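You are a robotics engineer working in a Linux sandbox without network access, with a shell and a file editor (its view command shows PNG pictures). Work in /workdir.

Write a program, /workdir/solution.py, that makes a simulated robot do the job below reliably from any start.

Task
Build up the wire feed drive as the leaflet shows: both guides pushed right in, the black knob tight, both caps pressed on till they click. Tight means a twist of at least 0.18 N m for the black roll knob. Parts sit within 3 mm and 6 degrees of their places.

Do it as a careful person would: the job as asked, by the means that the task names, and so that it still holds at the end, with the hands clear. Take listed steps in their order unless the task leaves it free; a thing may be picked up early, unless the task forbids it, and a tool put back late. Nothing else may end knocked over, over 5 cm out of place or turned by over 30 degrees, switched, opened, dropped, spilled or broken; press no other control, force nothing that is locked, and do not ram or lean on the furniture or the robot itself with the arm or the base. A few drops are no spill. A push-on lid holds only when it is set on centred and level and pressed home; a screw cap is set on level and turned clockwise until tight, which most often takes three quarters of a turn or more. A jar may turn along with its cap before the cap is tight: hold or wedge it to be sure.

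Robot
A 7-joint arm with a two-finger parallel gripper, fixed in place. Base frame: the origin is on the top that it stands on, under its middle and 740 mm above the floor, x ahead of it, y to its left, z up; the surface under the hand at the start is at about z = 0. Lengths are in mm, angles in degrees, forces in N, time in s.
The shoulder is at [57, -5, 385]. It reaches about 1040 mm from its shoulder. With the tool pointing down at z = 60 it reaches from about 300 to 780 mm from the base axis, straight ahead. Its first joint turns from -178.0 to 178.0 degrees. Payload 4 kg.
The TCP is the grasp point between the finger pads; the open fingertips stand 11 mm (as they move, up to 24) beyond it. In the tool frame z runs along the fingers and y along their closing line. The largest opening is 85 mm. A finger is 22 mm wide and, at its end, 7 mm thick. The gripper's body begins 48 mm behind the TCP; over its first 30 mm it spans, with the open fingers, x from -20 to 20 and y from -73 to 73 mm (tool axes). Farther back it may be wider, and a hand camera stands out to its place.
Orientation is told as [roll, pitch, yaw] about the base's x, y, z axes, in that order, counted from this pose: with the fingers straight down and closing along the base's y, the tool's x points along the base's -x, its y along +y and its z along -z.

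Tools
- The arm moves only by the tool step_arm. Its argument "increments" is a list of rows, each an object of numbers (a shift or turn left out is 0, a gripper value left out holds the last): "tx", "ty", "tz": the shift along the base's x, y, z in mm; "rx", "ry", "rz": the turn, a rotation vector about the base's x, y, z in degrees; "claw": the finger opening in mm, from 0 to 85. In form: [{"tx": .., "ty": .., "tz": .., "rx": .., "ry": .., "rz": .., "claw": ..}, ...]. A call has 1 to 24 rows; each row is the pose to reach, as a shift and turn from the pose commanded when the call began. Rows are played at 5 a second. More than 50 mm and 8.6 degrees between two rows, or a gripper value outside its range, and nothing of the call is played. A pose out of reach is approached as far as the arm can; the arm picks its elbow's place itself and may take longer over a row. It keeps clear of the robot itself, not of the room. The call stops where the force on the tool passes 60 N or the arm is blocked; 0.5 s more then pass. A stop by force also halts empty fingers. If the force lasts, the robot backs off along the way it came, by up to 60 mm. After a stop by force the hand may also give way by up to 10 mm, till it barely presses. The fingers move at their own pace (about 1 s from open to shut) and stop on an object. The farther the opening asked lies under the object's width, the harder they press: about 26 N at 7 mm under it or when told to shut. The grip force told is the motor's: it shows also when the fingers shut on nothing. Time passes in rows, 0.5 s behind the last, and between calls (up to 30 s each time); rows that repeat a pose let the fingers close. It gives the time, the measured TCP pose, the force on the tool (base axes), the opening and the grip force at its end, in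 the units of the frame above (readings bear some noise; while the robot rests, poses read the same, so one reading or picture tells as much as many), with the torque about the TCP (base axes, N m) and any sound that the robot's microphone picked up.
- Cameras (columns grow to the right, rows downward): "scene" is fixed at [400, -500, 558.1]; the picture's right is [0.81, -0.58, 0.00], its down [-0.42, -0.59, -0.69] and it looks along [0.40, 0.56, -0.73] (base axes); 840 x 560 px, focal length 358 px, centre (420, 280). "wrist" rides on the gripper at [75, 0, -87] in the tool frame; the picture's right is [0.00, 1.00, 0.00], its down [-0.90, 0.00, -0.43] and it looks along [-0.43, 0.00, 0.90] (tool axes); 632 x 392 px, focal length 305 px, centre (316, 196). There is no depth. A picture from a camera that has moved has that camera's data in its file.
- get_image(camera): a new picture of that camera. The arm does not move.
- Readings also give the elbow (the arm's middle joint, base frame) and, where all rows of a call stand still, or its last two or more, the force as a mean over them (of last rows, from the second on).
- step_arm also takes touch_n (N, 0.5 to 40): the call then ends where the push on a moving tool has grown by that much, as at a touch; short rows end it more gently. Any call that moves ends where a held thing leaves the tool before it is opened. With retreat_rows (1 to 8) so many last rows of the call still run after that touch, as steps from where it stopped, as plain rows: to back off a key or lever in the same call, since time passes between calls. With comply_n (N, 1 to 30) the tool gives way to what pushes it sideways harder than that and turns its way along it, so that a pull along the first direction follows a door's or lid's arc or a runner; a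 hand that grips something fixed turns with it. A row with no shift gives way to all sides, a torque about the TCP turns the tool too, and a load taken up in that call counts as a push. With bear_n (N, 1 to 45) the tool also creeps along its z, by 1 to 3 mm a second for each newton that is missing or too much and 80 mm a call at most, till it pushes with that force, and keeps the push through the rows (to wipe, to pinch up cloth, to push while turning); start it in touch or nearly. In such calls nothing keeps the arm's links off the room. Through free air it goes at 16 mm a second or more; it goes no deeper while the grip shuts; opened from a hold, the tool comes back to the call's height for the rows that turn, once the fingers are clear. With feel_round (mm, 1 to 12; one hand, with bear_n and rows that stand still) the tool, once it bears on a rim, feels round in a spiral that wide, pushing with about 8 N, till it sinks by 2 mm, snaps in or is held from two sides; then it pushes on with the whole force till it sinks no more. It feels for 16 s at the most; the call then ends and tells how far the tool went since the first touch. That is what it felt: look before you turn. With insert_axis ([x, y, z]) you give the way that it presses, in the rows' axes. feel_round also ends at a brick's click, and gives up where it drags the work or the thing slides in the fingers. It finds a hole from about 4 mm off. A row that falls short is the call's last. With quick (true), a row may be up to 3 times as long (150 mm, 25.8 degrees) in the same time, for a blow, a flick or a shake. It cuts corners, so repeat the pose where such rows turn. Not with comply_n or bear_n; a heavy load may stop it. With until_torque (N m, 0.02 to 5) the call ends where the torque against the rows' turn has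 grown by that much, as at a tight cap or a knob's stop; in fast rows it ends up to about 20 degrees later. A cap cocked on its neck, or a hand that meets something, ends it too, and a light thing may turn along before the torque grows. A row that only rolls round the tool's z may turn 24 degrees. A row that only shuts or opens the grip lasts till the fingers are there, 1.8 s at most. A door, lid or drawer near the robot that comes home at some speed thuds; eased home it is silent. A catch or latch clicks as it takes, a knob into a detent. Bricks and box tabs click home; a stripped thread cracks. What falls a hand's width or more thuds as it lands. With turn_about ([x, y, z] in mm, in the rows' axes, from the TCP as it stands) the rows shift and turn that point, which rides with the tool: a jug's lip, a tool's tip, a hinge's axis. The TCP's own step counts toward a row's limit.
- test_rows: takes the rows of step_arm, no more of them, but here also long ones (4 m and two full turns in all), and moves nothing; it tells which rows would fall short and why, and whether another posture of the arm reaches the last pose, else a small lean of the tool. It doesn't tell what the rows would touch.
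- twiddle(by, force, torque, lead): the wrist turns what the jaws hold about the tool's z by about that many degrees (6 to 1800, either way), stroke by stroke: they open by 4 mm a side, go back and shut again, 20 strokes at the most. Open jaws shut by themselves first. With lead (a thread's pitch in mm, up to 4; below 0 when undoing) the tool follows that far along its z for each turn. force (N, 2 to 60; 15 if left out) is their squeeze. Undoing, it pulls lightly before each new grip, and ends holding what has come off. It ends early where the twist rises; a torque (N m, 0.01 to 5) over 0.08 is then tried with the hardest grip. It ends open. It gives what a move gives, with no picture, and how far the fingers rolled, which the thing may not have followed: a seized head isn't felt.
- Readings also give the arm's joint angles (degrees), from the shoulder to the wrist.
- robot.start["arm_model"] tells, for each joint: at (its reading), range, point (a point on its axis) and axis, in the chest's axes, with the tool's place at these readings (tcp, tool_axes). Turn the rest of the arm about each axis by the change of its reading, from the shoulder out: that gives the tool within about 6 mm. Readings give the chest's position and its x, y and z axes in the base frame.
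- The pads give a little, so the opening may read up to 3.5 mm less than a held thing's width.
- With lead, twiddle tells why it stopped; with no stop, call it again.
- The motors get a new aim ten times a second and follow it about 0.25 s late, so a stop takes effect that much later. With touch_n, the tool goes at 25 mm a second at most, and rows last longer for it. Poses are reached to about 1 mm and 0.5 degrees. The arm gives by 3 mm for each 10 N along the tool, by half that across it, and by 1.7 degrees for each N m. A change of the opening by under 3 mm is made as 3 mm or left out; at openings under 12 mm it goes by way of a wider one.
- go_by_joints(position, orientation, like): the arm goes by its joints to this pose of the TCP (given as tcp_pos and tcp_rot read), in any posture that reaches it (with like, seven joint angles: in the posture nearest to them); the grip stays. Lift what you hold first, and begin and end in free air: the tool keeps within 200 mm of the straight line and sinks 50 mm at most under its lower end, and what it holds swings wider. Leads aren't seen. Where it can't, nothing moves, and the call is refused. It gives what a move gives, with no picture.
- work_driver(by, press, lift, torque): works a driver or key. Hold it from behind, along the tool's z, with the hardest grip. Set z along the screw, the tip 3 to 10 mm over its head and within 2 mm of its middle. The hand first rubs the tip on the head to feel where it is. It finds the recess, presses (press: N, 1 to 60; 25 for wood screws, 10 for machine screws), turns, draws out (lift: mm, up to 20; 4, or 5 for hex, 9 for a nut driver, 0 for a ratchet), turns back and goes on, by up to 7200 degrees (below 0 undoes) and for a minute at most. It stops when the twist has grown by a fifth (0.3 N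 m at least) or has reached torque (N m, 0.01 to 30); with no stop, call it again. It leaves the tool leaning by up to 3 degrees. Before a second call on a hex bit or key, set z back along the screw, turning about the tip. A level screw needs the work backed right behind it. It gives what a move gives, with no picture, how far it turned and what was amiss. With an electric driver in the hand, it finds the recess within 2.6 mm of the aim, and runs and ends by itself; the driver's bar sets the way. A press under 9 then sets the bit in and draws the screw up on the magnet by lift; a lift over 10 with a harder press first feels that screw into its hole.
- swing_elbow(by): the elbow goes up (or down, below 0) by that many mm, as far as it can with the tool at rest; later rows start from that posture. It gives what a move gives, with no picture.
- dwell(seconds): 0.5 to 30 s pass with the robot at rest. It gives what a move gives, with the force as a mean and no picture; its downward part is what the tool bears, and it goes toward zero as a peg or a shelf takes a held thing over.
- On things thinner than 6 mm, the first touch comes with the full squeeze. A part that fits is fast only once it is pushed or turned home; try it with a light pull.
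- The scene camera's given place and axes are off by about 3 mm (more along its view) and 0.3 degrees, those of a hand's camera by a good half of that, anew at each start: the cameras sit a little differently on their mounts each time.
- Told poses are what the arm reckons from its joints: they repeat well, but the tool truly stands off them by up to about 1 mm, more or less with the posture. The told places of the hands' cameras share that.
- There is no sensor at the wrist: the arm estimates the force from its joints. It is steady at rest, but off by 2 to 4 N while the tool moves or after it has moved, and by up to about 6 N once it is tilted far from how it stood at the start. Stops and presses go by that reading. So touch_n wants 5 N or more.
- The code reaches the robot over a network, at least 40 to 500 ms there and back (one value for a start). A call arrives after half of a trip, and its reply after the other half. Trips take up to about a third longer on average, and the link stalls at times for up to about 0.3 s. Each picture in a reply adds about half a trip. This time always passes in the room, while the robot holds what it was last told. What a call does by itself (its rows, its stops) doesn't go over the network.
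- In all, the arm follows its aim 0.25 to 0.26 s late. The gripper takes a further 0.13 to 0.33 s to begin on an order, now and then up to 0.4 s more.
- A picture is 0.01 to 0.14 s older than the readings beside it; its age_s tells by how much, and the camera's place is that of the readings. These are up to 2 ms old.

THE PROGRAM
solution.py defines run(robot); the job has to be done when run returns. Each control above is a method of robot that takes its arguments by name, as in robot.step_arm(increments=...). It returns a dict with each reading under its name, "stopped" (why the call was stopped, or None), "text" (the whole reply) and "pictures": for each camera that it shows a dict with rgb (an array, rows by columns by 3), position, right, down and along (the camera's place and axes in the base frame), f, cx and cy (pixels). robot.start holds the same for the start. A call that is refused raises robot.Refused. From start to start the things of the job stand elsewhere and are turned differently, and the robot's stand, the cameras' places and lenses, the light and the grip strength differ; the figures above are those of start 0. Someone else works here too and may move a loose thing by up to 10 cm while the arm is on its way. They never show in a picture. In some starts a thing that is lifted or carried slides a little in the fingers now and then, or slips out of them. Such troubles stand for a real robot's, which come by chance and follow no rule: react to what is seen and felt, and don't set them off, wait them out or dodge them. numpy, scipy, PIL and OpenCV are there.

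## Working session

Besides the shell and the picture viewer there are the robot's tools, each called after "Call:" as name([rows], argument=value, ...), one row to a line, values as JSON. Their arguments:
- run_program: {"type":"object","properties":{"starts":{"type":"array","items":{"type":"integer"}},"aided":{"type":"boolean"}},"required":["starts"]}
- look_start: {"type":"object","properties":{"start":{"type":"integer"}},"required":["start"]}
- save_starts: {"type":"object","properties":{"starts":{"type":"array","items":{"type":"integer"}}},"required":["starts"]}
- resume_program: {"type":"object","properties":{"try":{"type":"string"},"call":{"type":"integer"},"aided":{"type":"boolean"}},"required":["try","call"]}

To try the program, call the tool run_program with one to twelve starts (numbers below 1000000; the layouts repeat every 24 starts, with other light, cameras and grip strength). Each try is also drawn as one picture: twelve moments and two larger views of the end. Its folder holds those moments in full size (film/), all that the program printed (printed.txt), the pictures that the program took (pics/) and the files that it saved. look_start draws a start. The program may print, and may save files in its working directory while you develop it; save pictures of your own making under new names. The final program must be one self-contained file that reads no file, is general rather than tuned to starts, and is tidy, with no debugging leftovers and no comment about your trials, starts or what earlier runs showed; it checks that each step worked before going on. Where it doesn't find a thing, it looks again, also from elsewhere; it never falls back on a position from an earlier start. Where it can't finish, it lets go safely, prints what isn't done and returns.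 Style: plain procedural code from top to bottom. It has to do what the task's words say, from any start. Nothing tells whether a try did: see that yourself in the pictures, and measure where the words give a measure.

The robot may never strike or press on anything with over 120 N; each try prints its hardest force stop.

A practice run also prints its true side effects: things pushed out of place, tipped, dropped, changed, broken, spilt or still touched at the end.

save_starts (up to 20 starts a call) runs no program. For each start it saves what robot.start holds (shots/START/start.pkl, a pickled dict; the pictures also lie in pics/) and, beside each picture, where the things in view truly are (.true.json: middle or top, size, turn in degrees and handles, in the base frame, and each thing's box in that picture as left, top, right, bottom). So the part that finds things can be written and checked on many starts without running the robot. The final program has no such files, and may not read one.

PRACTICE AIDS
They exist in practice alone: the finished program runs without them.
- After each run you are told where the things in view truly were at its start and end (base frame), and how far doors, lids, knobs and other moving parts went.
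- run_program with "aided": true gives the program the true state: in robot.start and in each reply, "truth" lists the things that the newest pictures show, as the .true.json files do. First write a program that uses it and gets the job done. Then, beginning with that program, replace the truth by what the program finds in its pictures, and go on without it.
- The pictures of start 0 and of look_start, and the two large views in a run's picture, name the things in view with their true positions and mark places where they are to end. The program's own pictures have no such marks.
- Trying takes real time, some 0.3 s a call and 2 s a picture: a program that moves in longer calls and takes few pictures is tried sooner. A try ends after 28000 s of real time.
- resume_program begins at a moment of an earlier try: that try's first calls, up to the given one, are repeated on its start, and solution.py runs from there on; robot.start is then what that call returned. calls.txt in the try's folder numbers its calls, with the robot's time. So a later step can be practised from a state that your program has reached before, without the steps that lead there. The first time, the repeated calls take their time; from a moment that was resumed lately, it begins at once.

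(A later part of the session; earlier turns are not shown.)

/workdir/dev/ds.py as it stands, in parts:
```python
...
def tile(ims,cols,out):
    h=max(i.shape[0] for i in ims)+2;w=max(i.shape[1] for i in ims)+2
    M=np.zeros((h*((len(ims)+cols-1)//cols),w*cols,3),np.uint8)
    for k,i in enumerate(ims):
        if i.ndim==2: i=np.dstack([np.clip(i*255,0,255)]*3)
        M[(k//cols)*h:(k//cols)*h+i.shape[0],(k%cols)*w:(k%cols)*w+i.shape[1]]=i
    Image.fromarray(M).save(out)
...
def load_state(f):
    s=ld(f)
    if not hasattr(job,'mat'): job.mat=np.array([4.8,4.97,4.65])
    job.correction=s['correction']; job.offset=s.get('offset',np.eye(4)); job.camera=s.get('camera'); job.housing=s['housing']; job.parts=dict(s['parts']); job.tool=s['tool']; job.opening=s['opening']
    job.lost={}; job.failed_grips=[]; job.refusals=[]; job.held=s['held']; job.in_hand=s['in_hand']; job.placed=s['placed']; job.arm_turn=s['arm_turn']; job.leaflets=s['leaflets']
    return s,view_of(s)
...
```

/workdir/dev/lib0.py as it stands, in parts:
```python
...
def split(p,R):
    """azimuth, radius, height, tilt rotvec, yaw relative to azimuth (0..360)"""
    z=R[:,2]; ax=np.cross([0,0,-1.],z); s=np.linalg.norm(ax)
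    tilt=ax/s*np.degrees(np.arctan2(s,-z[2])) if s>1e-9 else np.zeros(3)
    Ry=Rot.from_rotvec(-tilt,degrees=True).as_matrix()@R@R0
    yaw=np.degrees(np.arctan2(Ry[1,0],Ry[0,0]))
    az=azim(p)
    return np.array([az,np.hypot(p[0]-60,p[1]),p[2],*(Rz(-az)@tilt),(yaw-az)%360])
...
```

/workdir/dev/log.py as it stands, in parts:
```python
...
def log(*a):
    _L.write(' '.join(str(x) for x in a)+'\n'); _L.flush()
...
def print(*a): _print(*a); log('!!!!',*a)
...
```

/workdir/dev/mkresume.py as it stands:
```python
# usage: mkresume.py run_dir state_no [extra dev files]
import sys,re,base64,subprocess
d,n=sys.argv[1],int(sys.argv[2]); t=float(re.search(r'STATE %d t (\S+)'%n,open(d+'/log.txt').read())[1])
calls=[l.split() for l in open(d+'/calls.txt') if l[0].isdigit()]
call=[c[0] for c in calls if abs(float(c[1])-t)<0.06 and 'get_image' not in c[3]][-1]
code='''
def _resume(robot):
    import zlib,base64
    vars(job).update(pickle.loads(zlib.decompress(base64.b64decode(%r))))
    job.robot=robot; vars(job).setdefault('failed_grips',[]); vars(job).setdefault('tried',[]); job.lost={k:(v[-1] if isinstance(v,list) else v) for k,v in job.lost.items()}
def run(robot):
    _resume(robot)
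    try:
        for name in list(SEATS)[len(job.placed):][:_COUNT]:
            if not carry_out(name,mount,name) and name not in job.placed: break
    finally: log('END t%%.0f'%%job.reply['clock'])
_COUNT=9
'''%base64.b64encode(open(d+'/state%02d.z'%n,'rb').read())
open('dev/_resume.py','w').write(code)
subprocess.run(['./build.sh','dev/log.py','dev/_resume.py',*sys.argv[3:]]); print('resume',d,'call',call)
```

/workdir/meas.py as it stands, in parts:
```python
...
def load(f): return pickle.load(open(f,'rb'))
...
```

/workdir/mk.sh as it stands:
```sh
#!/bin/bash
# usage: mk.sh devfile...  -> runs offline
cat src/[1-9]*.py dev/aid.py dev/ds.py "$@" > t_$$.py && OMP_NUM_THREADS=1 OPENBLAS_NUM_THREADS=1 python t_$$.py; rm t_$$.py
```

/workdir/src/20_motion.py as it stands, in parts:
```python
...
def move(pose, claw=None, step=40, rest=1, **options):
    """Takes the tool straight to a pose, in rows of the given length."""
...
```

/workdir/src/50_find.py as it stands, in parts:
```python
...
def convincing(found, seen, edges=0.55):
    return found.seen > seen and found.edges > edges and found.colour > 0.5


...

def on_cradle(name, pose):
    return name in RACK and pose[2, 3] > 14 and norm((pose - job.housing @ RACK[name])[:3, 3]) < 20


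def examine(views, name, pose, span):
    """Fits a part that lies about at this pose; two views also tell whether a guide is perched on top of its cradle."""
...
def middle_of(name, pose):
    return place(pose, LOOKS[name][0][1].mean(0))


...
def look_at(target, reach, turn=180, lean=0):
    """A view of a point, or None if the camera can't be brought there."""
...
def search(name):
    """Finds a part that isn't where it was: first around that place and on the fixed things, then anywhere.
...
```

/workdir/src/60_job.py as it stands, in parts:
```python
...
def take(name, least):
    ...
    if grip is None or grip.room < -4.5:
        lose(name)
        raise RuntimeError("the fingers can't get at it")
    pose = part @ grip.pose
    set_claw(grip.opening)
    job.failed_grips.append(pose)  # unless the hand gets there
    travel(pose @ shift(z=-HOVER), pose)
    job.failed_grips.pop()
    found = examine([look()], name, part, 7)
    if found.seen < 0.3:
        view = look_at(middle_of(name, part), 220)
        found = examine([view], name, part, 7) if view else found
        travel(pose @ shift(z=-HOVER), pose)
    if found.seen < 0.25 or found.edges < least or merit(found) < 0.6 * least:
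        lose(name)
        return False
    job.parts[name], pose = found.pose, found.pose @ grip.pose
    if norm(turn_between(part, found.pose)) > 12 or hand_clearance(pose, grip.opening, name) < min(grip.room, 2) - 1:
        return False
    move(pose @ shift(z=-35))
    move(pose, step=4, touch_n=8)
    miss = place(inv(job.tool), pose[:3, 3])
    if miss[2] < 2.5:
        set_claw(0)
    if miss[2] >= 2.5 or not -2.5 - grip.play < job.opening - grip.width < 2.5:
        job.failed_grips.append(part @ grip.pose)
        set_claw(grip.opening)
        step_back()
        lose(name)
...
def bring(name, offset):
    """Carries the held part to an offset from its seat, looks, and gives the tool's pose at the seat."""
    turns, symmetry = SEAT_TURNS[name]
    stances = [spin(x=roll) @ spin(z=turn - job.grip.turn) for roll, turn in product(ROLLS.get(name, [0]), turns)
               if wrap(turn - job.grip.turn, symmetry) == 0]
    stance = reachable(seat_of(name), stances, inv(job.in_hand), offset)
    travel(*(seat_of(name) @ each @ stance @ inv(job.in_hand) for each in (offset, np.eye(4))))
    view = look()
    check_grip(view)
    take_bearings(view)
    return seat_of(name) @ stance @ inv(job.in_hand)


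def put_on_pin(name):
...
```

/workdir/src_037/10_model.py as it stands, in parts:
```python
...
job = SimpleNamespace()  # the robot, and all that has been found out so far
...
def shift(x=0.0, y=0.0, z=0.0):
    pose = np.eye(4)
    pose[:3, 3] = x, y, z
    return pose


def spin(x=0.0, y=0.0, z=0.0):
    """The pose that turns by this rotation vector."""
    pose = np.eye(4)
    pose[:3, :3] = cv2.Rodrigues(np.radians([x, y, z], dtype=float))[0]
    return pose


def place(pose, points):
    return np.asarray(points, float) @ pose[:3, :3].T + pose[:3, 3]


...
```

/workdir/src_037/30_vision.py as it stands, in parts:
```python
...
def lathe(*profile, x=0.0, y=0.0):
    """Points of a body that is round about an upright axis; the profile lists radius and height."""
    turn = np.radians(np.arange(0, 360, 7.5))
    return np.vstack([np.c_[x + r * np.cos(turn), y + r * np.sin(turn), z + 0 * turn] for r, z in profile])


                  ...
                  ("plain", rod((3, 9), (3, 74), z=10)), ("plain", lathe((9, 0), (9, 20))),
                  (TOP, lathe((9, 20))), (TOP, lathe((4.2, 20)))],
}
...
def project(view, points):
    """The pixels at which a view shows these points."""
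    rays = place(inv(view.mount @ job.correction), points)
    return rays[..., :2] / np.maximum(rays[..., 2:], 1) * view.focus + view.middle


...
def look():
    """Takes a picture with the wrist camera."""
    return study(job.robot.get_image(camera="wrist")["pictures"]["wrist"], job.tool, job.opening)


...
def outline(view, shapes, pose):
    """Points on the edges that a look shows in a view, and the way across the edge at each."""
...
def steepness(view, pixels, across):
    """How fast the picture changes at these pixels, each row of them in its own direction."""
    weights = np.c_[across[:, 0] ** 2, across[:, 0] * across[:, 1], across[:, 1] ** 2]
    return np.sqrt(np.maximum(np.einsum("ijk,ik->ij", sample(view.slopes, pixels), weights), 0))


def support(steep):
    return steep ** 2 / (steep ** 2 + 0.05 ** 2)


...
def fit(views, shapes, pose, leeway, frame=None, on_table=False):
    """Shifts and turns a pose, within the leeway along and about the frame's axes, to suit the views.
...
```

View /tmp/a.png

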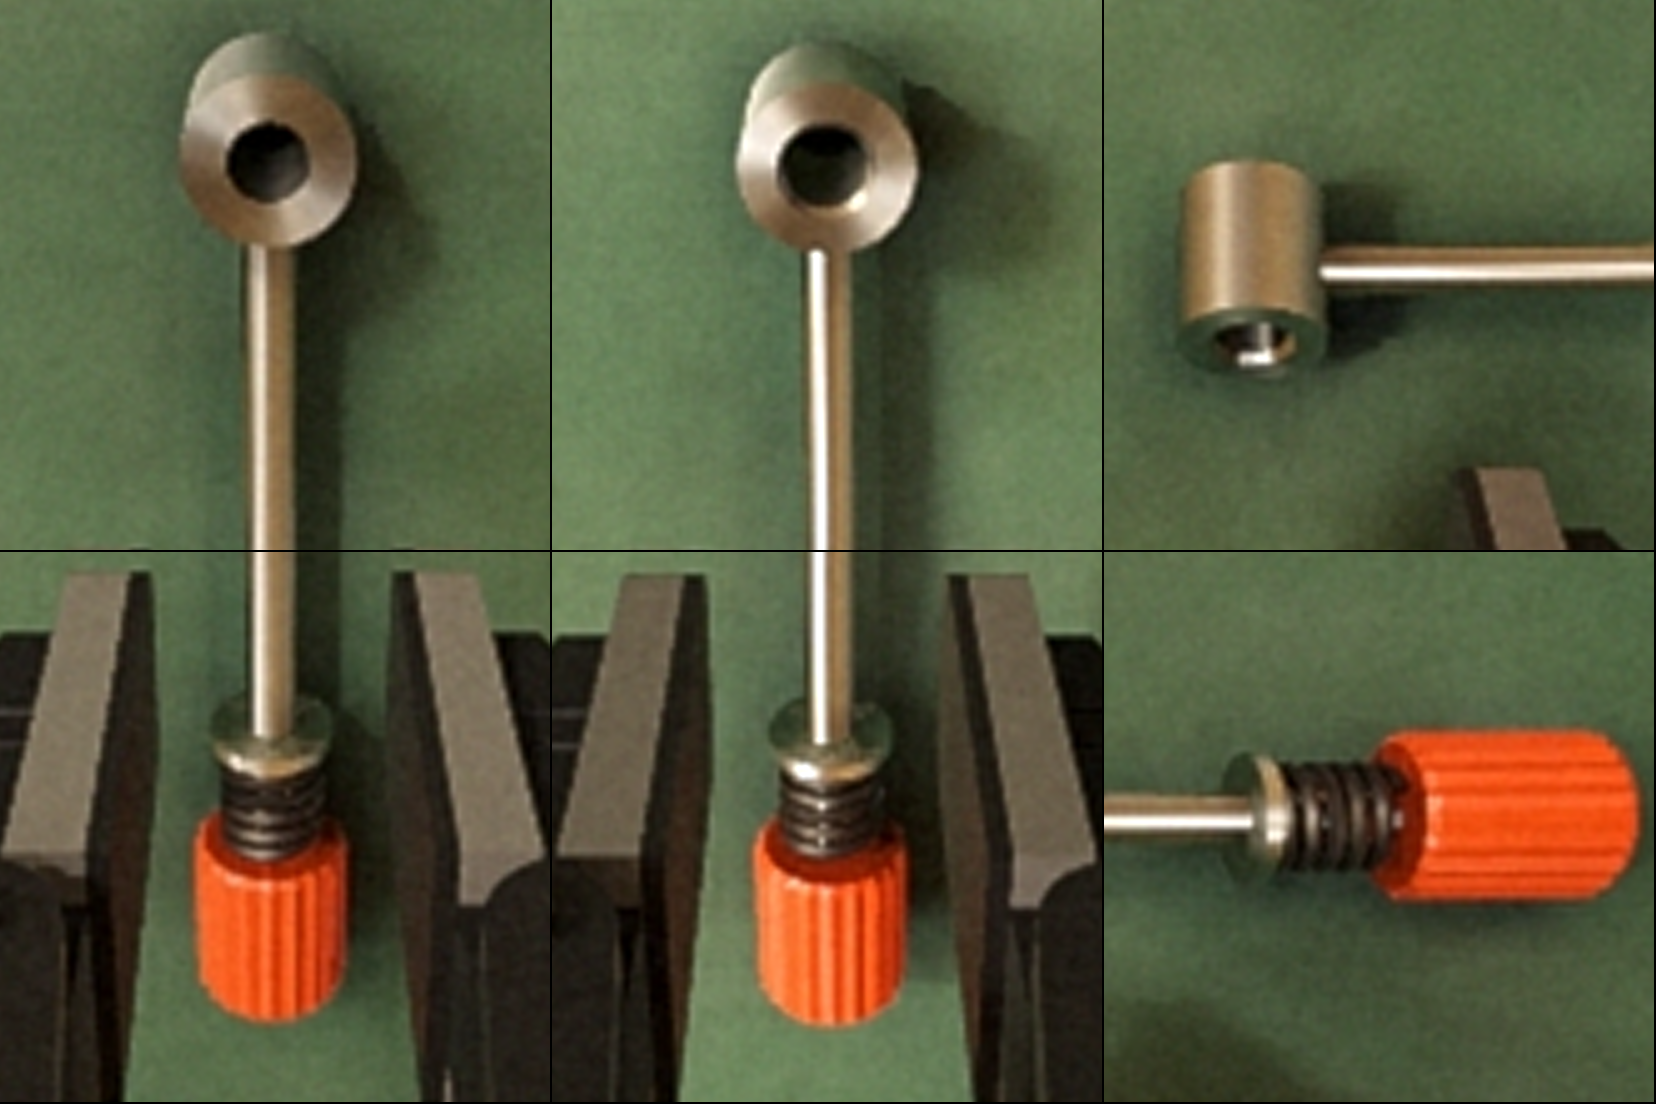

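```bash
cd /workdir; python - <<'E'
import pickle,glob,collections
R=collections.defaultdict(list)
for f in sorted(glob.glob('runs/0[123]*/p*.pkl')):
    try: s=pickle.load(open(f,'rb'))
    except Exception: continue
    for t in s.get('truth') or []:
        if t['name'] in('square-bored drive roll','pressure roller','orange-knobbed tensioner') and t.get('tilt',0)>60:
            import numpy as np
            d=np.linalg.norm(np.array(t['centre'])-s['pic']['position'])
            if d<215: R[(t['name'][-8:],f.split('/')[1],round(t['tilt']/30)*30)].append((f[-8:-4],int(d)))
for k,v in R.items(): print(k,v[:8])
E
```

```text
('e roller', '023_start27', 180) [('p045', 129), ('p046', 177), ('p048', 175), ('p049', 189), ('p050', 204), ('p057', 199), ('p058', 211)]
('ensioner', '025_start46', 90) [('p045', 197), ('p046', 197), ('p047', 196), ('p048', 196), ('p050', 196), ('p051', 197), ('p052', 197), ('p053', 197)]
('e roller', '027_start32', 180) [('p054', 129), ('p055', 176), ('p057', 175), ('p058', 188), ('p059', 204), ('p060', 164), ('p061', 199), ('p062', 211)]
('e roller', '028_start48', 90) [('p053', 209), ('p054', 208), ('p055', 178)]
('ive roll', '032_start62', 90) [('p002', 210), ('p003', 209), ('p004', 176)]
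('ive roll', '032_start62', 180) [('p007', 128), ('p008', 131), ('p013', 198), ('p015', 144), ('p016', 160), ('p017', 163), ('p018', 180), ('p021', 195)]
('ensioner', '033_start62', 90) [('p012', 193), ('p013', 193)]
('e roller', '034_start61', 180) [('p087', 199), ('p091', 209), ('p092', 209), ('p093', 178), ('p098', 128), ('p099', 175), ('p101', 212), ('p102', 166)]
('ensioner', '035_start62', 90) [('p172', 190), ('p173', 194)]
```

```bash
cd /workdir; grep -B1 "examine drive roll\|examine pressure roller" runs/032_start62/log.txt runs/034_start61/log.txt runs/027_start32/log.txt runs/023_start27/log.txt runs/031_start6[12]/log.txt| cut -c1-190 | grep -v "^--" | paste - - | sed 's/t[0-9.]* H.*w[0-9.]* *//' | sed 's/runs[^ ]*log.txt: *examine//' | cut -c1-200
```

```text
runs/032_start62/log.txt-  look p004 -51 tilt90
runs/032_start62/log.txt-  look p005 	 drive roll seen1.00 edges0.81 col0.92 ap1.00 moved [0.6 0.2] -38 
runs/032_start62/log.txt-  look p006 	 drive roll seen1.00 edges0.80 col0.93 ap1.00 moved [ 0. -0.] -1 
runs/032_start62/log.txt-  look p040 tilt0
runs/034_start61/log.txt-  look p010 -76 tilt0
runs/034_start61/log.txt-  look p014 tilt0
runs/034_start61/log.txt-  look p018 tilt0
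runs/034_start61/log.txt-  look p085 -72 tilt0
runs/034_start61/log.txt-  look p093 -145 tilt180
runs/034_start61/log.txt-  look p097 	 pressure roller seen0.97 edges0.86 col0.97 ap0.94 moved [-0.3 -0.1] 0 
runs/027_start32/log.txt-  look p045 -54 tilt0
runs/027_start32/log.txt-  look p049 -50 tilt0
runs/027_start32/log.txt-  look p053 	 pressure roller seen1.00 edges0.80 col0.85 ap1.00 moved [0.1 0.2] 0 
runs/023_start27/log.txt-  look p010 tilt0
runs/023_start27/log.txt-  look p011 -149 tilt0
runs/023_start27/log.txt-  look p040 -127 tilt0
runs/023_start27/log.txt-  look p044 	 pressure roller seen1.00 edges0.81 col0.85 moved [0.3 0.2] 0 
runs/031_start61/log.txt-  look p010 	 drive roll seen0.81 edges0.89 col0.98 ap1.00 moved [ 0.4 -0.3] 5 
runs/031_start61/log.txt-  look p053 	 pressure roller seen1.00 edges0.85 col0.91 ap1.00 moved [ 1.2 -0.1] -0 
runs/031_start62/log.txt-  look p010 	 drive roll seen1.00 edges0.89 col0.99 ap0.73 moved [1.2 0.3] -4 
runs/031_start62/log.txt-  look p043 	 drive roll seen1.00 edges0.28 col0.51 ap1.00 moved [-1.8  0. ] 0 
runs/031_start62/log.txt-  look p076 	 drive roll seen1.00 edges0.21 col0.39 ap1.00 moved [-3.7  0. ] 0 
runs/031_start62/log.txt-  look p107 	 drive roll seen1.00 edges0.21 col0.41 ap1.00 moved [-3.2  0. ] 0 
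runs/031_start62/log.txt-  look p138 	 drive roll seen1.00 edges0.30 col0.52 ap1.00 moved [-0.7  0. ] 0 
runs/031_start62/log.txt-  look p169 	 drive roll seen1.00 edges0.28 col0.52 ap1.00 moved [-2.  0.] 0 
runs/031_start62/log.txt-  look p200 	 drive roll seen1.00 edges0.19 col0.41 ap1.00 moved [1.7 0. ] -0 
runs/031_start62/log.txt-  look p231 	 drive roll seen1.00 edges0.29 col0.52 ap1.00 moved [-2.4  0. ] 0 
runs/031_start62/log.txt-  look p262 	 drive roll seen1.00 edges0.20 col0.41 ap1.00 moved [-2.2  0. ] -0 
runs/031_start62/log.txt-  look p295 	 drive roll seen1.00 edges0.29 col0.53 ap1.00 moved [-2.2  0. ] 0 
runs/031_start62/log.txt-  look p326 	 drive roll seen1.00 edges0.19 col0.39 ap1.00 moved [3.9 0. ] -0 
runs/031_start62/log.txt-  look p357 	 drive roll seen1.00 edges0.30 col0.52 ap1.00 moved [0.6 0. ] -0 
runs/031_start62/log.txt-  look p388 	 drive roll seen1.00 edges0.23 col0.48 ap1.00 moved [4.7 0. ] 0 
runs/031_start62/log.txt-  look p419 	 drive roll seen1.00 edges0.21 col0.42 ap1.00 moved [-3.3  0. ] -0 
runs/031_start62/log.txt-  look p450 	 drive roll seen1.00 edges0.31 col0.53 ap1.00 moved [-1.9  0. ] 0 
runs/031_start62/log.txt-  look p451 	 drive roll seen1.00 edges0.78 col0.93 ap1.00 moved [0.7 0.8] -38 
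runs/031_start62/log.txt-  look p452 	 drive roll seen1.00 edges0.78 col0.92 ap1.00 moved [0.3 0.1] 1 
runs/031_start62/log.txt-  look p484 	 pressure roller seen1.00 edges0.87 col0.92 ap0.81 moved [ 1.4 -0.4] 0 
```

```bash
cd /workdir; cat > dev/t30.py <<'E'
ims=[]
L=[('031_start61',10,'drive roll'),('031_start62',10,'drive roll'),('032_start62',5,'drive roll'),('032_start62',6,'drive roll'),
('031_start61',53,'pressure roller'),('031_start62',484,'pressure roller'),('034_start61',97,'pressure roller'),('027_start32',53,'pressure roller')]
for d,k,n in L:
    s,v=load_state(f'runs/{d}/p{k:03d}.pkl'); P=examine([v],n,job.parts[n],7).pose
    c=project(v,place(P,[0,0,12])); h=44 if n=='drive roll' else 34; z=400/(2*h)
    ims.append(cv2.warpAffine(v.rgb,np.array([[z,0,(h-c[0])*z],[0,z,(h-c[1])*z]],float),(400,400),flags=cv2.INTER_CUBIC))
tile(ims,4,'/tmp/a.png')
E
./mk.sh dev/t30.py
```

```text
(no output)
```

View /tmp/a.png

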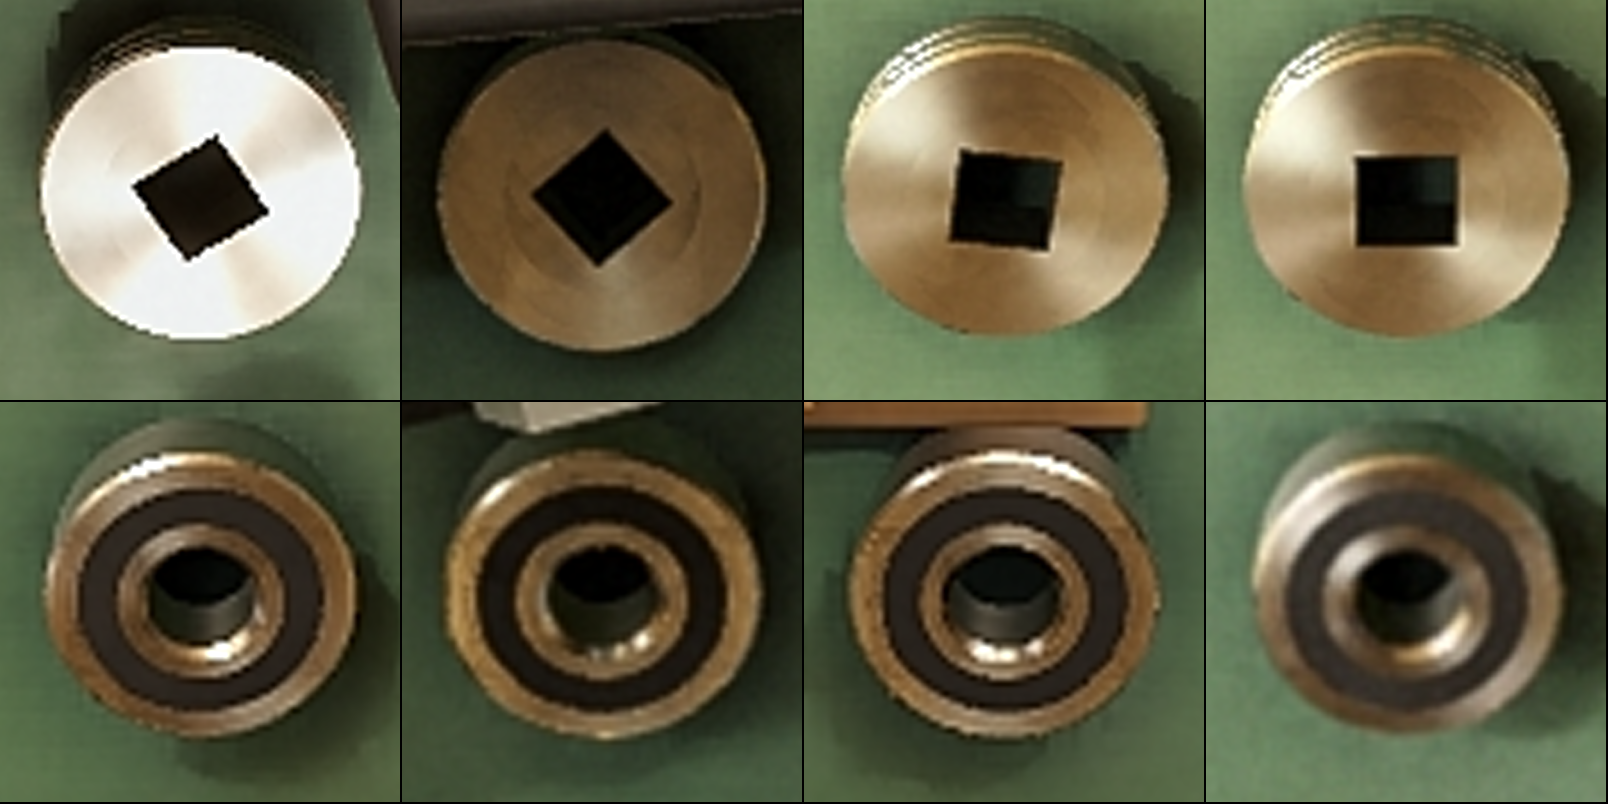

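```bash
cd /workdir; cat > dev/t31.py <<'E'
import re
rs=np.arange(3.0,7.01,0.25); ang=np.radians(np.arange(0,360,7.5)); ims=[]; rows=[]
def prof(v,P):
    ring=lambda r,z: project(v,place(P,np.c_[r*np.cos(ang),r*np.sin(ang),z+0*ang]))
    px=np.stack([ring(r,20) for r in rs],1); ac=px[:,-1]-px[:,0]; ac/=norm(ac,axis=1,keepdims=True)
    return steepness(v,px,ac)
for f in sorted(glob.glob('runs/0[23]*/log.txt')):
    if int(f[5:8])<int(os.environ.get('FROM',25)): continue
    L=open(f).read().split('\n'); dropped=False
    for i,l in enumerate(L):
        if 'SEARCH tensioner' in l: dropped=True
        if 'examine tensioner' in l and 'slant0' in L[i-2] and 'tilt0' in L[i-2]:
            k=int(re.search(r'p(\d+)',L[i-1]).group(1))
            try: s,v=load_state(f'{f[:-8]}/p{k:03d}.pkl')
            except Exception as e: continue
            P=examine([v],'tensioner',job.parts['tensioner'],7).pose
            P=fit([v],[(TOP,lathe((9,20)))],P,(1,1,0,0,0,0)).pose
            S=prof(v,P); m=support(S).mean(0)
            rows.append((f[5:16],k,dropped,m))
            c=project(v,place(P,[0,0,20])); h=22; z=4
            im=cv2.warpAffine(v.rgb,np.array([[z,0,(h-c[0])*z],[0,z,(h-c[1])*z]],float),(2*h*z,2*h*z),flags=cv2.INTER_CUBIC)
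            cv2.putText(im,f'{len(ims)}{"D"*dropped}',(2,14),0,0.5,(255,255,0),1); ims.append(im)
print(rs)
for j,r in enumerate(rows): print(j,r[0],r[1],'D' if r[2] else ' ',(r[3]*99).round().astype(int))
tile(ims,10,'/tmp/a.png')
E
./mk.sh dev/t31.py
```

```text
Traceback (most recent call last):
  File "/workdir/t_13016.py", line 1598, in <module>
    P=fit([v],[(TOP,lathe((9,20)))],P,(1,1,0,0,0,0)).pose
      ~~~^^^^^^^^^^^^^^^^^^^^^^^^^^^^^^^^^^^^^^^^^^^
  File "/workdir/t_13016.py", line 639, in fit
    colour, apart = colour_shares(views, masks, shapes, moved(amounts))
                    ~~~~~~~~~~~~~^^^^^^^^^^^^^^^^^^^^^^^^^^^^^^^^^^^^^^
  File "/workdir/t_13016.py", line 597, in colour_shares
    coloured, inside = np.any(bodies, axis=0)
    ^^^^^^^^^^^^^^^^
TypeError: cannot unpack non-iterable numpy.bool object
```

View /tmp/a.png

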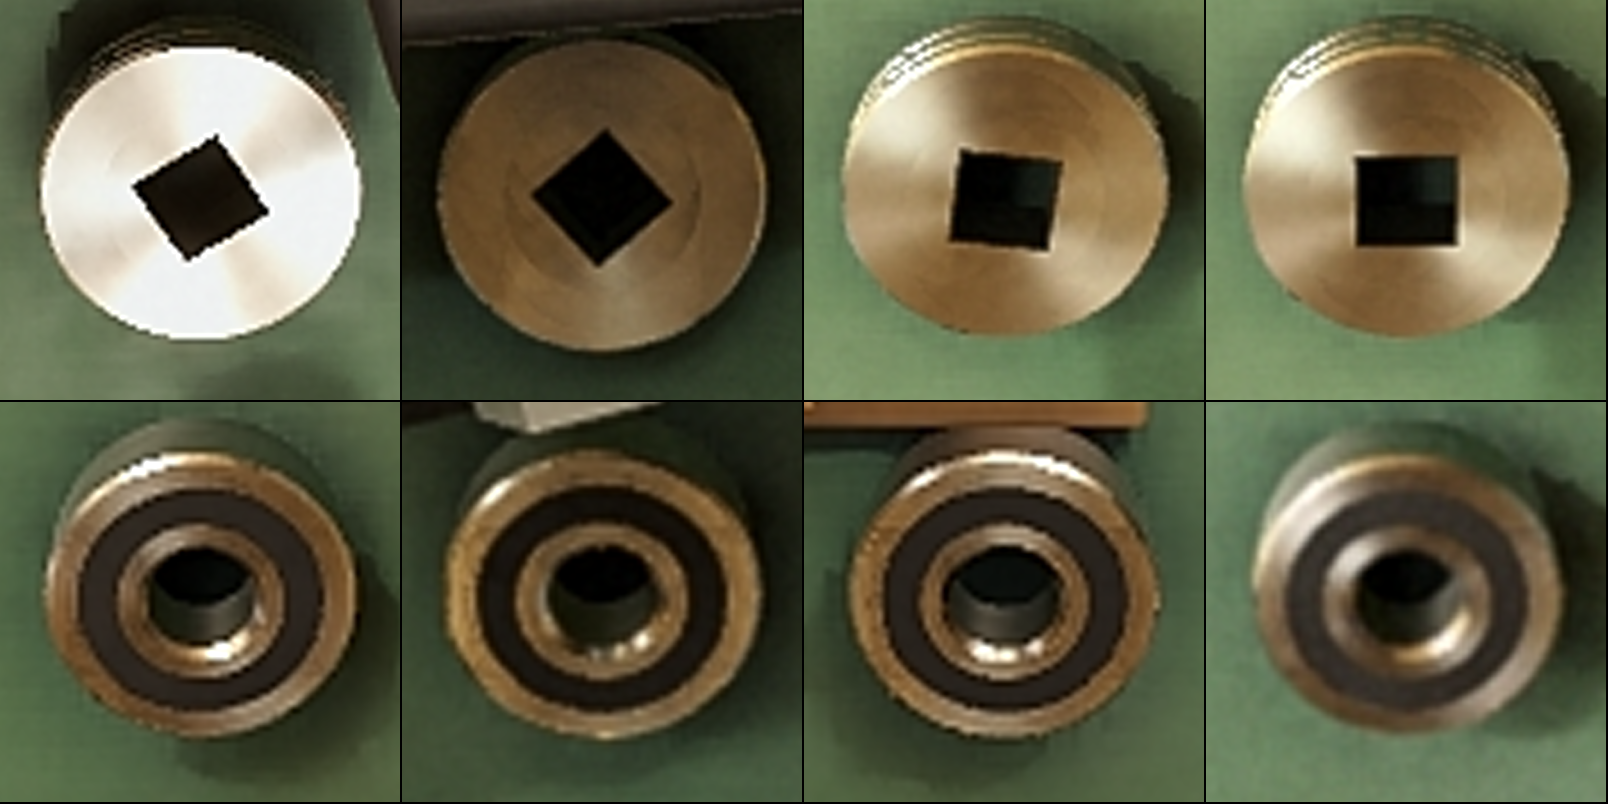

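```bash
cd /workdir; sed -i "s/fit(\[v\],\[(TOP,lathe((9,20)))\],P/fit([v],[('plain',lathe((9,20)))],P/" dev/t31.py; ./mk.sh dev/t31.py
```

```text
[3.   3.25 3.5  3.75 4.   4.25 4.5  4.75 5.   5.25 5.5  5.75 6.   6.25 6.5  6.75 7.  ]
0 025_start33 57   [52 82 92 96 97 97 96 93 79 43 18  6  4  3  3  3  2]
1 025_start44 45   [89 94 96 96 96 96 94 89 76 52 23  7  3  2  2  2  2]
2 025_start46 42   [81 91 95 96 97 96 94 89 74 45 16  6  5  4  4  4  4]
3 026_start35 42   [74 88 93 95 96 96 94 87 70 35 15  7  5  4  3  3  3]
4 026_start45 43   [76 89 94 96 96 96 94 88 71 43 14  5  3  2  2  2  2]
5 026_start46 52   [83 92 95 96 97 96 94 90 75 47 17  6  4  3  3  3  3]
6 026_start47 62   [91 95 96 96 96 96 94 89 76 47 24  8  5  4  3  2  2]
7 026_start47 66 D [91 94 96 96 96 96 94 89 76 50 19  8  5  4  3  3  3]
8 027_start32 60   [75 91 96 97 97 97 96 92 79 41 13  7  5  3  3  2  2]
9 028_start48 71   [64 87 94 97 97 97 96 93 78 41 11  5  3  1  1  1  1]
10 028_start48 75 D [57 74 86 92 92 90 89 85 72 35 13  7  5  3  2  2  2]
11 028_start49 43   [40 63 83 92 94 94 92 88 76 41 14  9  4  2  2  2  2]
12 028_start50 53 D [57 76 87 93 95 95 94 88 71 39 14  5  3  2  1  1  2]
13 028_start50 57 D [46 59 79 90 93 94 92 86 69 37 11  6  4  3  3  3  3]
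14 028_start51 51   [53 78 92 96 97 97 96 92 76 36 11  6  3  2  1  1  1]
15 028_start52 48   [58 83 93 96 97 97 95 91 70 36 13  7  5  3  3  2  2]
16 028_start53 66   [49 72 88 93 95 95 93 87 70 39 11  5  4  3  3  2  2]
17 028_start55 43   [40 62 80 91 94 95 93 88 69 29 14  9  6  5  5  5  5]
18 028_start56 53   [79 93 96 97 97 97 96 92 72 35 12  7  6  4  4  3  2]
19 028_start57 47   [58 83 92 96 97 97 95 91 71 43 17  5  3  2  2  2  2]
20 028_start58 53   [53 73 86 93 95 95 92 86 74 32 14  8  5  3  2  2  2]
21 028_start59 41   [48 71 90 95 97 97 96 93 80 44 12  9  6  5  4  3  3]
22 031_start60 50   [54 83 93 96 97 97 97 94 81 50 21  9  6  5  4  3  3]
23 031_start61 60   [36 72 90 96 97 98 97 95 82 43 21 11  6  4  3  2  1]
24 031_start63 71   [83 90 94 95 95 94 91 84 68 46 20  7  2  1  1  1  2]
25 031_start64 40   [60 83 93 96 97 97 95 90 77 43 17  6  3  3  2  2  2]
26 031_start65 68   [77 91 95 96 97 96 95 90 75 46 16  6  3  2  2  2  2]
27 032_start62 47   [54 78 93 96 97 97 97 94 78 35 16 10  5  3  2  2  2]
28 033_start62 9   [57 78 93 96 97 97 97 93 78 44 13  8  5  3  2  2  2]
29 033_start62 14 D [62 83 92 96 97 97 96 92 75 36 12  5  3  2  1  1  1]
30 034_start49 76   [36 63 82 93 95 95 93 88 74 41 15  8  4  2  2  2  2]
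31 034_start49 80 D [33 73 90 96 98 98 97 96 85 44 22 12  8  5  4  4  3]
32 034_start57 94   [58 82 92 96 97 97 96 92 75 41 11  6  4  3  2  2  2]
33 034_start57 98 D [56 85 94 96 97 97 96 93 78 46 15  7  4  3  3  3  3]
34 034_start61 109   [37 72 90 96 97 98 97 95 84 42 18  9  4  2  1  1  1]
35 034_start61 113 D [46 76 93 97 98 98 97 96 86 53 24 13  7  4  3  2  2]
36 034_start62 102   [48 80 93 97 97 97 97 94 78 46 16 10  6  4  3  2  2]
37 034_start62 106 D [50 81 93 96 97 97 96 93 79 40 13  7  4  4  7  9 12]
38 035_start51 111   [55 80 92 96 97 97 96 92 76 35 10  5  3  2  2  2  2]
39 035_start51 115 D [91 96 97 98 98 98 97 95 89 70 40 18 15 17 18 20 21]
40 035_start51 116 D [64 87 95 97 98 97 97 93 80 42  8  3  2  1  1  1  1]
41 035_start51 120 D [52 76 90 95 97 97 96 91 71 35 11  7  5  4  3  3  2]
42 035_start62 165   [0 0 0 0 0 0 0 0 0 0 0 0 0 0 0 0 0]
43 035_start62 169 D [48 77 91 96 97 97 96 93 79 40 15  8  4  3  3  2  2]
44 035_start62 174 D [55 78 91 95 97 96 95 89 71 41 15  7  4  3  2  2  3]
45 036_start49 164   [34 60 83 93 95 96 95 91 76 46 15  8  4  2  2  2  2]
46 037_start68 53   [82 92 96 97 97 97 95 91 77 44 18  6  4  3  2  2  2]
47 037_start69 46 D [72 88 94 96 96 96 94 89 71 41 17  8  5  3  3  2  1]
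48 037_start70 57   [61 86 95 97 97 97 96 93 79 38 14  7  5  4  3  3  3]
49 037_start70 61 D [59 82 93 95 97 97 96 92 79 42 14  6  4  3  3  3  3]
50 037_start71 45   [86 94 96 97 97 97 96 92 78 45 14  9  7  5  4  3  3]
51 037_start71 49 D [84 93 96 97 97 97 96 92 80 40 14  8  5  3  2  2  2]
52 037_start72 54   [89 93 95 95 95 94 91 84 67 43 20  6  2  1  1  1  2]
53 037_start73 56   [72 83 88 90 89 86 81 73 60 39 21 10  4  3  3  2  2]
54 037_start74 54   [55 77 91 95 96 96 95 90 75 44 12  6  4  2  1  1  1]
55 037_start74 58 D [37 56 77 89 93 94 92 87 69 34 14 10  8  5  4  3  2]
56 037_start75 42   [0 0 0 0 0 0 0 0 0 0 0 0 0 0 0 0 0]
57 037_start75 46 D [52 75 90 95 96 97 96 92 76 41 12  7  6  5  4  3  3]
58 037_start76 46   [57 80 92 96 97 97 96 92 73 39 15  7  4  3  2  1  1]
59 037_start77 46   [48 76 90 94 96 96 94 89 68 35 16 12  9  7  6  4  4]
60 037_start77 51 D [41 52 68 85 92 94 92 85 82 81 74 59 37 15  5  3  3]
61 037_start78 54   [73 83 89 92 92 91 88 80 63 41 17  6  2  2  2  2  2]
62 038_start67 51   [51 66 81 89 93 95 94 90 77 42 13  8  5  3  3  3  3]
63 038_start67 55 D [50 66 79 88 91 93 92 87 71 40 15  8  6  4  3  3  3]
```

View /tmp/a.png

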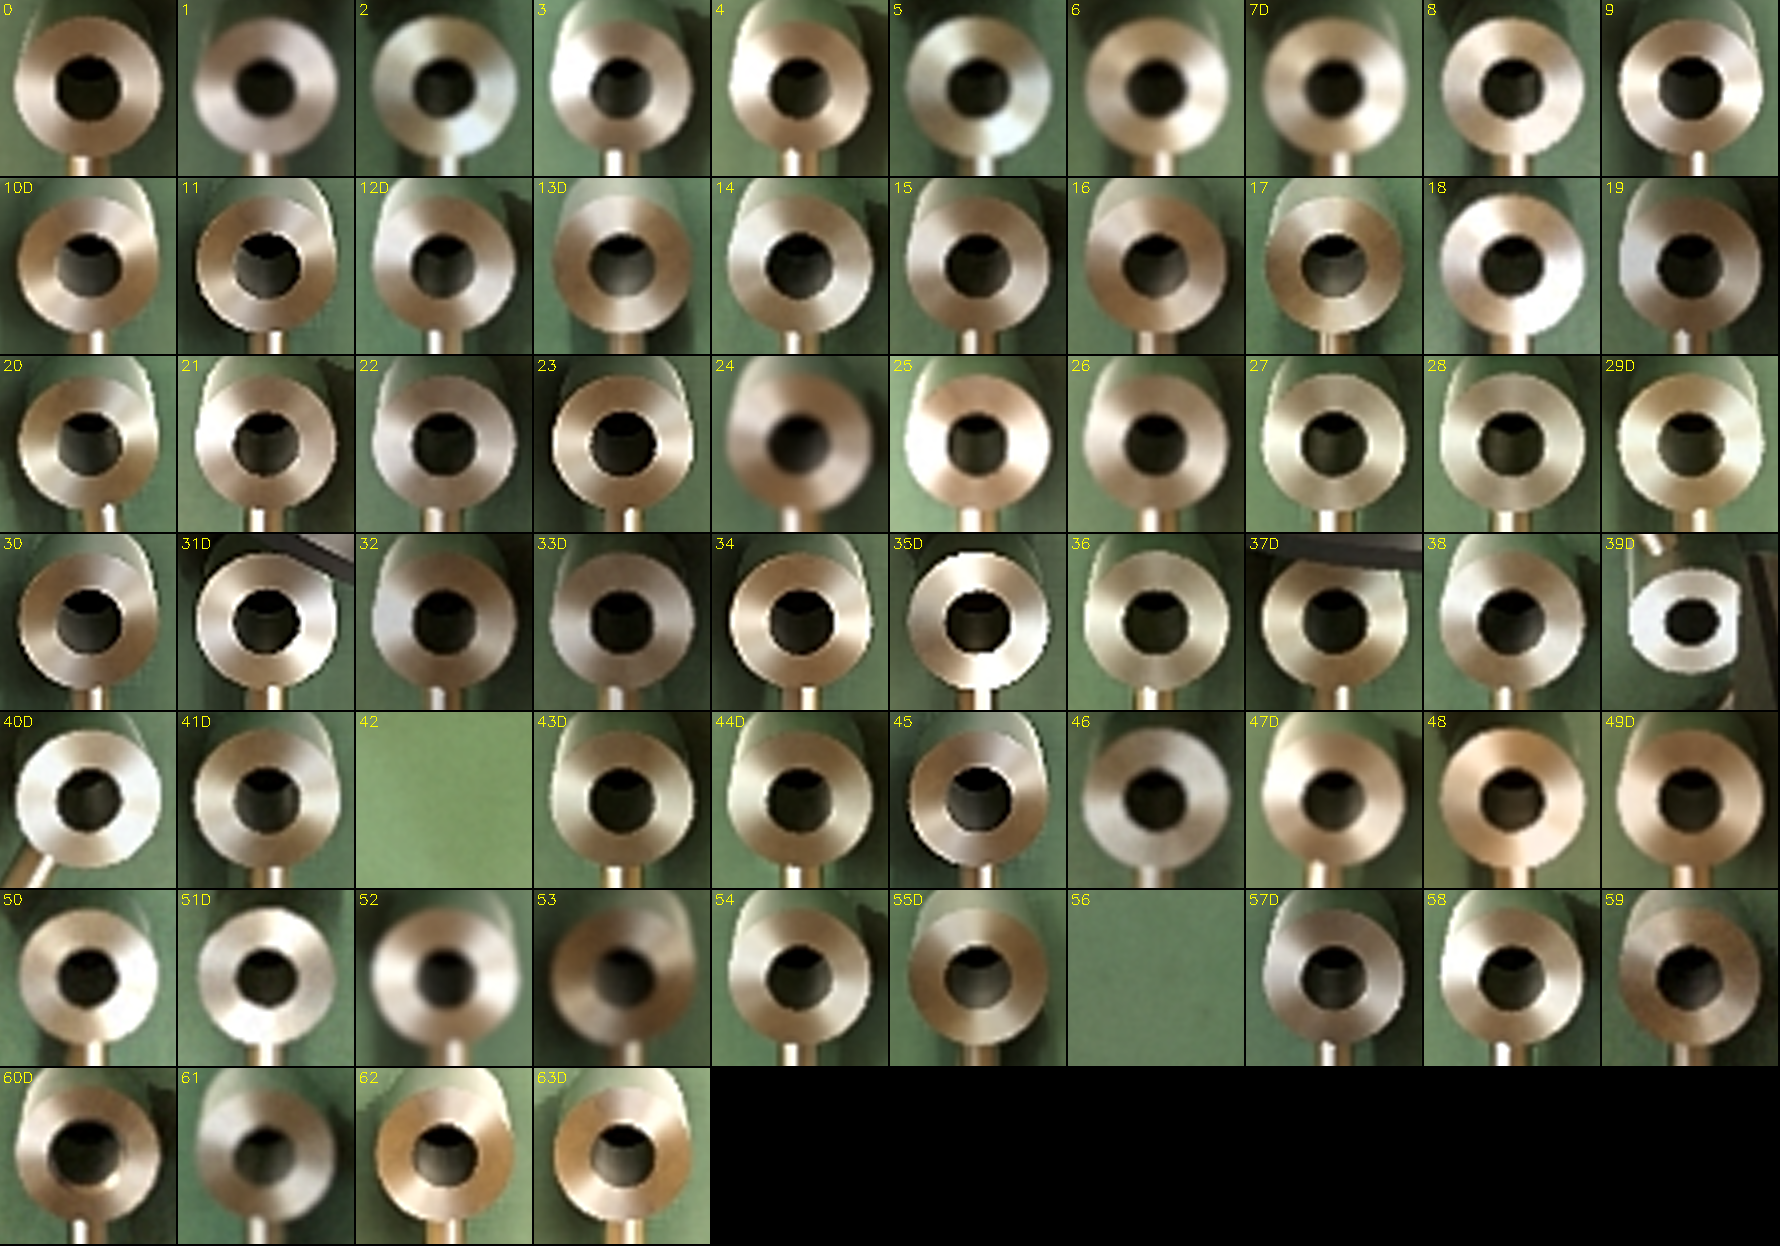

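```bash
cd /workdir; python - <<'E'
import re,glob,collections
C=collections.Counter(); N=collections.Counter(); T=collections.Counter()
for f in sorted(glob.glob('runs/028*/log.txt')+glob.glob('runs/031*/log.txt')+glob.glob('runs/037*/log.txt')+glob.glob('runs/026*/log.txt')):
    L=open(f).read().split('\n'); out=[]
    for i,l in enumerate(L):
        m=re.match(r'TAKE (.*) [\d.]+ t|TAKE (.*) t',l)
        if m: N[m.group(1) or m.group(2)]+=1
        m=re.match(r'!!!! (.*): it slipped',l)
        if m:
            n=m.group(1); C[n]+=1
            j=i-1
            while not re.match(r'[A-Z_]{4,}',L[j]): j-=1
            k=j
            while 'examine' not in L[k]: k-=1
            tg=float(re.search(r' t([\d.]+) ',L[k+1]).group(1)) if re.search(r' t([\d.]+) ',L[k+1]) else 0
            te=float(re.search(r't ([\d.]+)',L[i+1]).group(1)) if 'STATE' in L[i+1] else 0
            out.append(f'{n}@{L[j].split()[0]}+{te-tg:.0f}s')
    print(f[5:16],out)
for n in N: print(n,C[n],N[n])
E
```

```text
026_start32 ['drive roll@PUT_ON_PIN+15s', 'black knob@PUT_ON_PIN+13s']
026_start35 []
026_start45 []
026_start46 ['drive roll@PUT_ON_PIN+10s']
026_start47 ['black knob@PUT_ON_PIN+8s', 'tensioner@TAKE+56s']
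028_start48 ['drive roll@PUT_ON_PIN+13s', 'drive roll@PUT_ON_PIN+10s', 'brass guide@PUT_IN_BORE+7s', 'brass guide@TAKE+34s', 'pressure roller@PUT_ON_PIN+6s', 'pressure roller@SET_DOWN+17s', 'yellow cap@PUT_ON_PIN+6s', 'tensioner@PUT_ON_PIN+7s']
028_start49 []
028_start50 ['drive roll@PUT_ON_PIN+14s', 'tensioner@SET_DOWN+7s', 'tensioner@PUT_ON_PIN+8s']
028_start51 []
028_start52 []
028_start53 ['pressure arm@PUT_ON_PIN+7s', 'yellow cap@PUT_ON_PIN+8s', 'yellow cap@PUT_ON_PIN+5s', 'yellow cap@SET_DOWN+11s']
028_start54 ['pressure roller@TAKE+51s', 'pressure roller@PUT_ON_PIN+6s']
028_start55 []
028_start56 ['brass guide@PUT_IN_BORE+5s']
028_start57 []
028_start58 ['pressure arm@PUT_ON_PIN+7s']
028_start59 []
031_start60 ['brass guide@PUT_IN_BORE+6s']
031_start61 ['brass guide@TAKE+77s']
031_start62 ['drive roll@SET_DOWN+9s', 'brass guide@TAKE+78s', 'yellow cap@PUT_ON_PIN+5s']
031_start63 []
031_start64 []
031_start65 ['drive roll@PUT_ON_PIN+9s', 'drive roll@PUT_ON_PIN+11s', 'blue guide@PUT_IN_BORE+7s', 'red cap@TAKE+26s']
037_start67 ['brass guide@TAKE+84s']
037_start68 ['drive roll@PUT_ON_PIN+11s', 'drive roll@PUT_ON_PIN+5s', 'pressure roller@PUT_ON_PIN+12s', 'tensioner@PUT_ON_PIN+5s']
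037_start69 []
037_start70 ['red cap@PUT_ON_PIN+7s', 'tensioner@PUT_ON_PIN+11s']
037_start71 ['tensioner@PUT_ON_PIN+8s']
037_start72 []
037_start73 []
037_start74 ['drive roll@PUT_ON_PIN+11s', 'pressure roller@TAKE+45s', 'pressure roller@PUT_ON_PIN+9s', 'tensioner@PUT_ON_PIN+8s']
037_start75 []
037_start76 []
037_start77 ['pressure roller@PUT_ON_PIN+5s', 'tensioner@TAKE+38s']
037_start78 ['drive roll@TAKE+-691s', 'drive roll@PUT_ON_PIN+17s']
drive roll 13 72
black knob 2 47
blue guide 1 35
brass guide 7 49
pressure arm 2 49
red cap 2 48
pressure roller 8 54
yellow cap 5 46
tensioner 9 61
```

```bash
cd /workdir; python - <<'E'
def sub(f,a,b):
    s=open(f).read(); assert s.count(a)==1,(f,a,s.count(a)); open(f,'w').write(s.replace(a,b))
sub('src/50_find.py','''def on_cradle(name, pose):''','''def shows_chamfer(view, pose):
    """Whether a close view from above shows the chamfer that marks the underside of the tensioner's eye."""
    face = fit([view], [("plain", lathe((9, 20)))], pose, (1, 1, 0, 0, 0, 0))
    spots, across = outline(view, [(TOP, lathe((5.75, 20)))], face.pose)
    ring = steepness(view, project(view, place(face.pose, spots))[:, None], across)
    return face.seen > 0.9 and support(ring).mean() > 0.28


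def on_cradle(name, pose):''')
sub('src/60_job.py','''    found = examine([look()], name, part, 7)
    if found.seen < 0.3:
''','''    view = look()
    found = examine([view], name, part, 7)
    if name == "tensioner" and name in job.lost and grip.tier == 0 and shows_chamfer(view, found.pose):
        found.pose = found.pose @ shift(z=20) @ spin(x=180)
    if found.seen < 0.3:
''')
sub('src/30_vision.py','''                  (TOP, lathe((9, 20))), (TOP, lathe((4.2, 20)))],''','''                  (TOP, lathe((9, 20))), (TOP, lathe((4.2, 20))), (UNDER, lathe((9, 0))), (UNDER, lathe((4.6, 0)))],''')
E
cat > dev/t32.py <<'E'
import re
out=[]
for f in sorted(glob.glob('runs/0[234]*/log.txt')):
    if int(f[5:8])<25: continue
    L=open(f).read().split('\n')
    for i,l in enumerate(L):
        if 'examine tensioner' in l and 'tier=0' in L[i-2]:
            k=int(re.search(r'p(\d+)',L[i-1]).group(1)); s,v=load_state(f'{f[:-8]}/p{k:03d}.pkl')
            P=examine([v],'tensioner',job.parts['tensioner'],7).pose
            face = fit([v], [("plain", lathe((9, 20)))], P, (1, 1, 0, 0, 0, 0))
            spots, across = outline(v, [(TOP, lathe((5.75, 20)))], face.pose)
            out.append((round(float(support(steepness(v, project(v, place(face.pose, spots))[:, None], across)).mean()),2),f[5:16],k,bool(shows_chamfer(v,P))))
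print(len(out),sorted(out)[-8:])
E
./mk.sh dev/t32.py; python dev/mkresume.py runs/037_start77 11
```

```text
63 [(0.11, '034_start62', 102, False), (0.11, '037_start74', 58, False), (0.13, '031_start61', 60, False), (0.13, '034_start49', 80, False), (0.13, '034_start61', 113, False), (0.13, '037_start77', 46, False), (0.36, '035_start51', 116, True), (0.61, '037_start77', 51, True)]
1629 solution.py
resume runs/037_start77 call 296
```

```bash
cd /workdir; python - <<'E'
def sub(f,a,b):
    s=open(f).read(); assert s.count(a)==1,(f,a,s.count(a)); open(f,'w').write(s.replace(a,b))
sub('src/60_job.py','''    if name == "tensioner" and name in job.lost and grip.tier == 0 and shows_chamfer(view, found.pose):
        found.pose = found.pose @ shift(z=20) @ spin(x=180)
    if found.seen < 0.3:
        view = look_at(middle_of(name, part), 220)
        found = examine([view], name, part, 7) if view else found
''','''    if found.seen < 0.3:
        wider = look_at(middle_of(name, part), 220)
        found = examine([wider], name, part, 7) if wider else found
''')
sub('src/60_job.py','''        return False
    move(pose @ shift(z=-35))
''','''        return False
    if name == "tensioner" and name in job.lost and grip.tier == 0 and shows_chamfer(view, found.pose):
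        job.parts[name] = found.pose @ shift(z=20) @ spin(x=180)
        return False
    move(pose @ shift(z=-35))
''')
sub('src/50_find.py','''    face = fit([view], [("plain", lathe((9, 20)))], pose, (1, 1, 0, 0, 0, 0))
''','''    face = fit([view], [("plain", lathe((9, 20)))], pose, (1.5, 1.5, 0, 0, 0, 0))
''')
sub('src/50_find.py','''    return face.seen > 0.9 and support(ring).mean() > 0.28
''','''    return convincing(face, 0.9, 0.4) and support(ring).mean() > 0.28
''')
E
sed -i 's/(1, 1, 0, 0, 0, 0)/(1.5,1.5,0,0,0,0)/; s/,f\[5:16\],k,bool/,f[5:16],k,round(float(face.edges),2),round(float(face.colour),2),bool/; s/sorted(out)\[-8:\])/sorted(out)[-6:],sorted(o[3:5] for o in out)[:8])/' dev/t32.py; ./mk.sh dev/t32.py; python dev/mkresume.py runs/037_start77 11
```

```text
63 [(0.13, '031_start61', 60, 0.82, 0.92, False), (0.13, '034_start49', 80, 0.94, 0.93, False), (0.13, '034_start61', 113, 0.94, 0.94, False), (0.13, '037_start77', 46, 0.7, 0.99, False), (0.36, '035_start51', 116, 0.23, 0.59, False), (0.61, '037_start77', 51, 0.74, 0.91, True)] [(0.0, 0.0), (0.0, 0.0), (0.23, 0.59), (0.61, 0.93), (0.61, 0.97), (0.62, 0.99), (0.65, 0.98), (0.67, 0.95)]
1630 solution.py
resume runs/037_start77 call 296
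```

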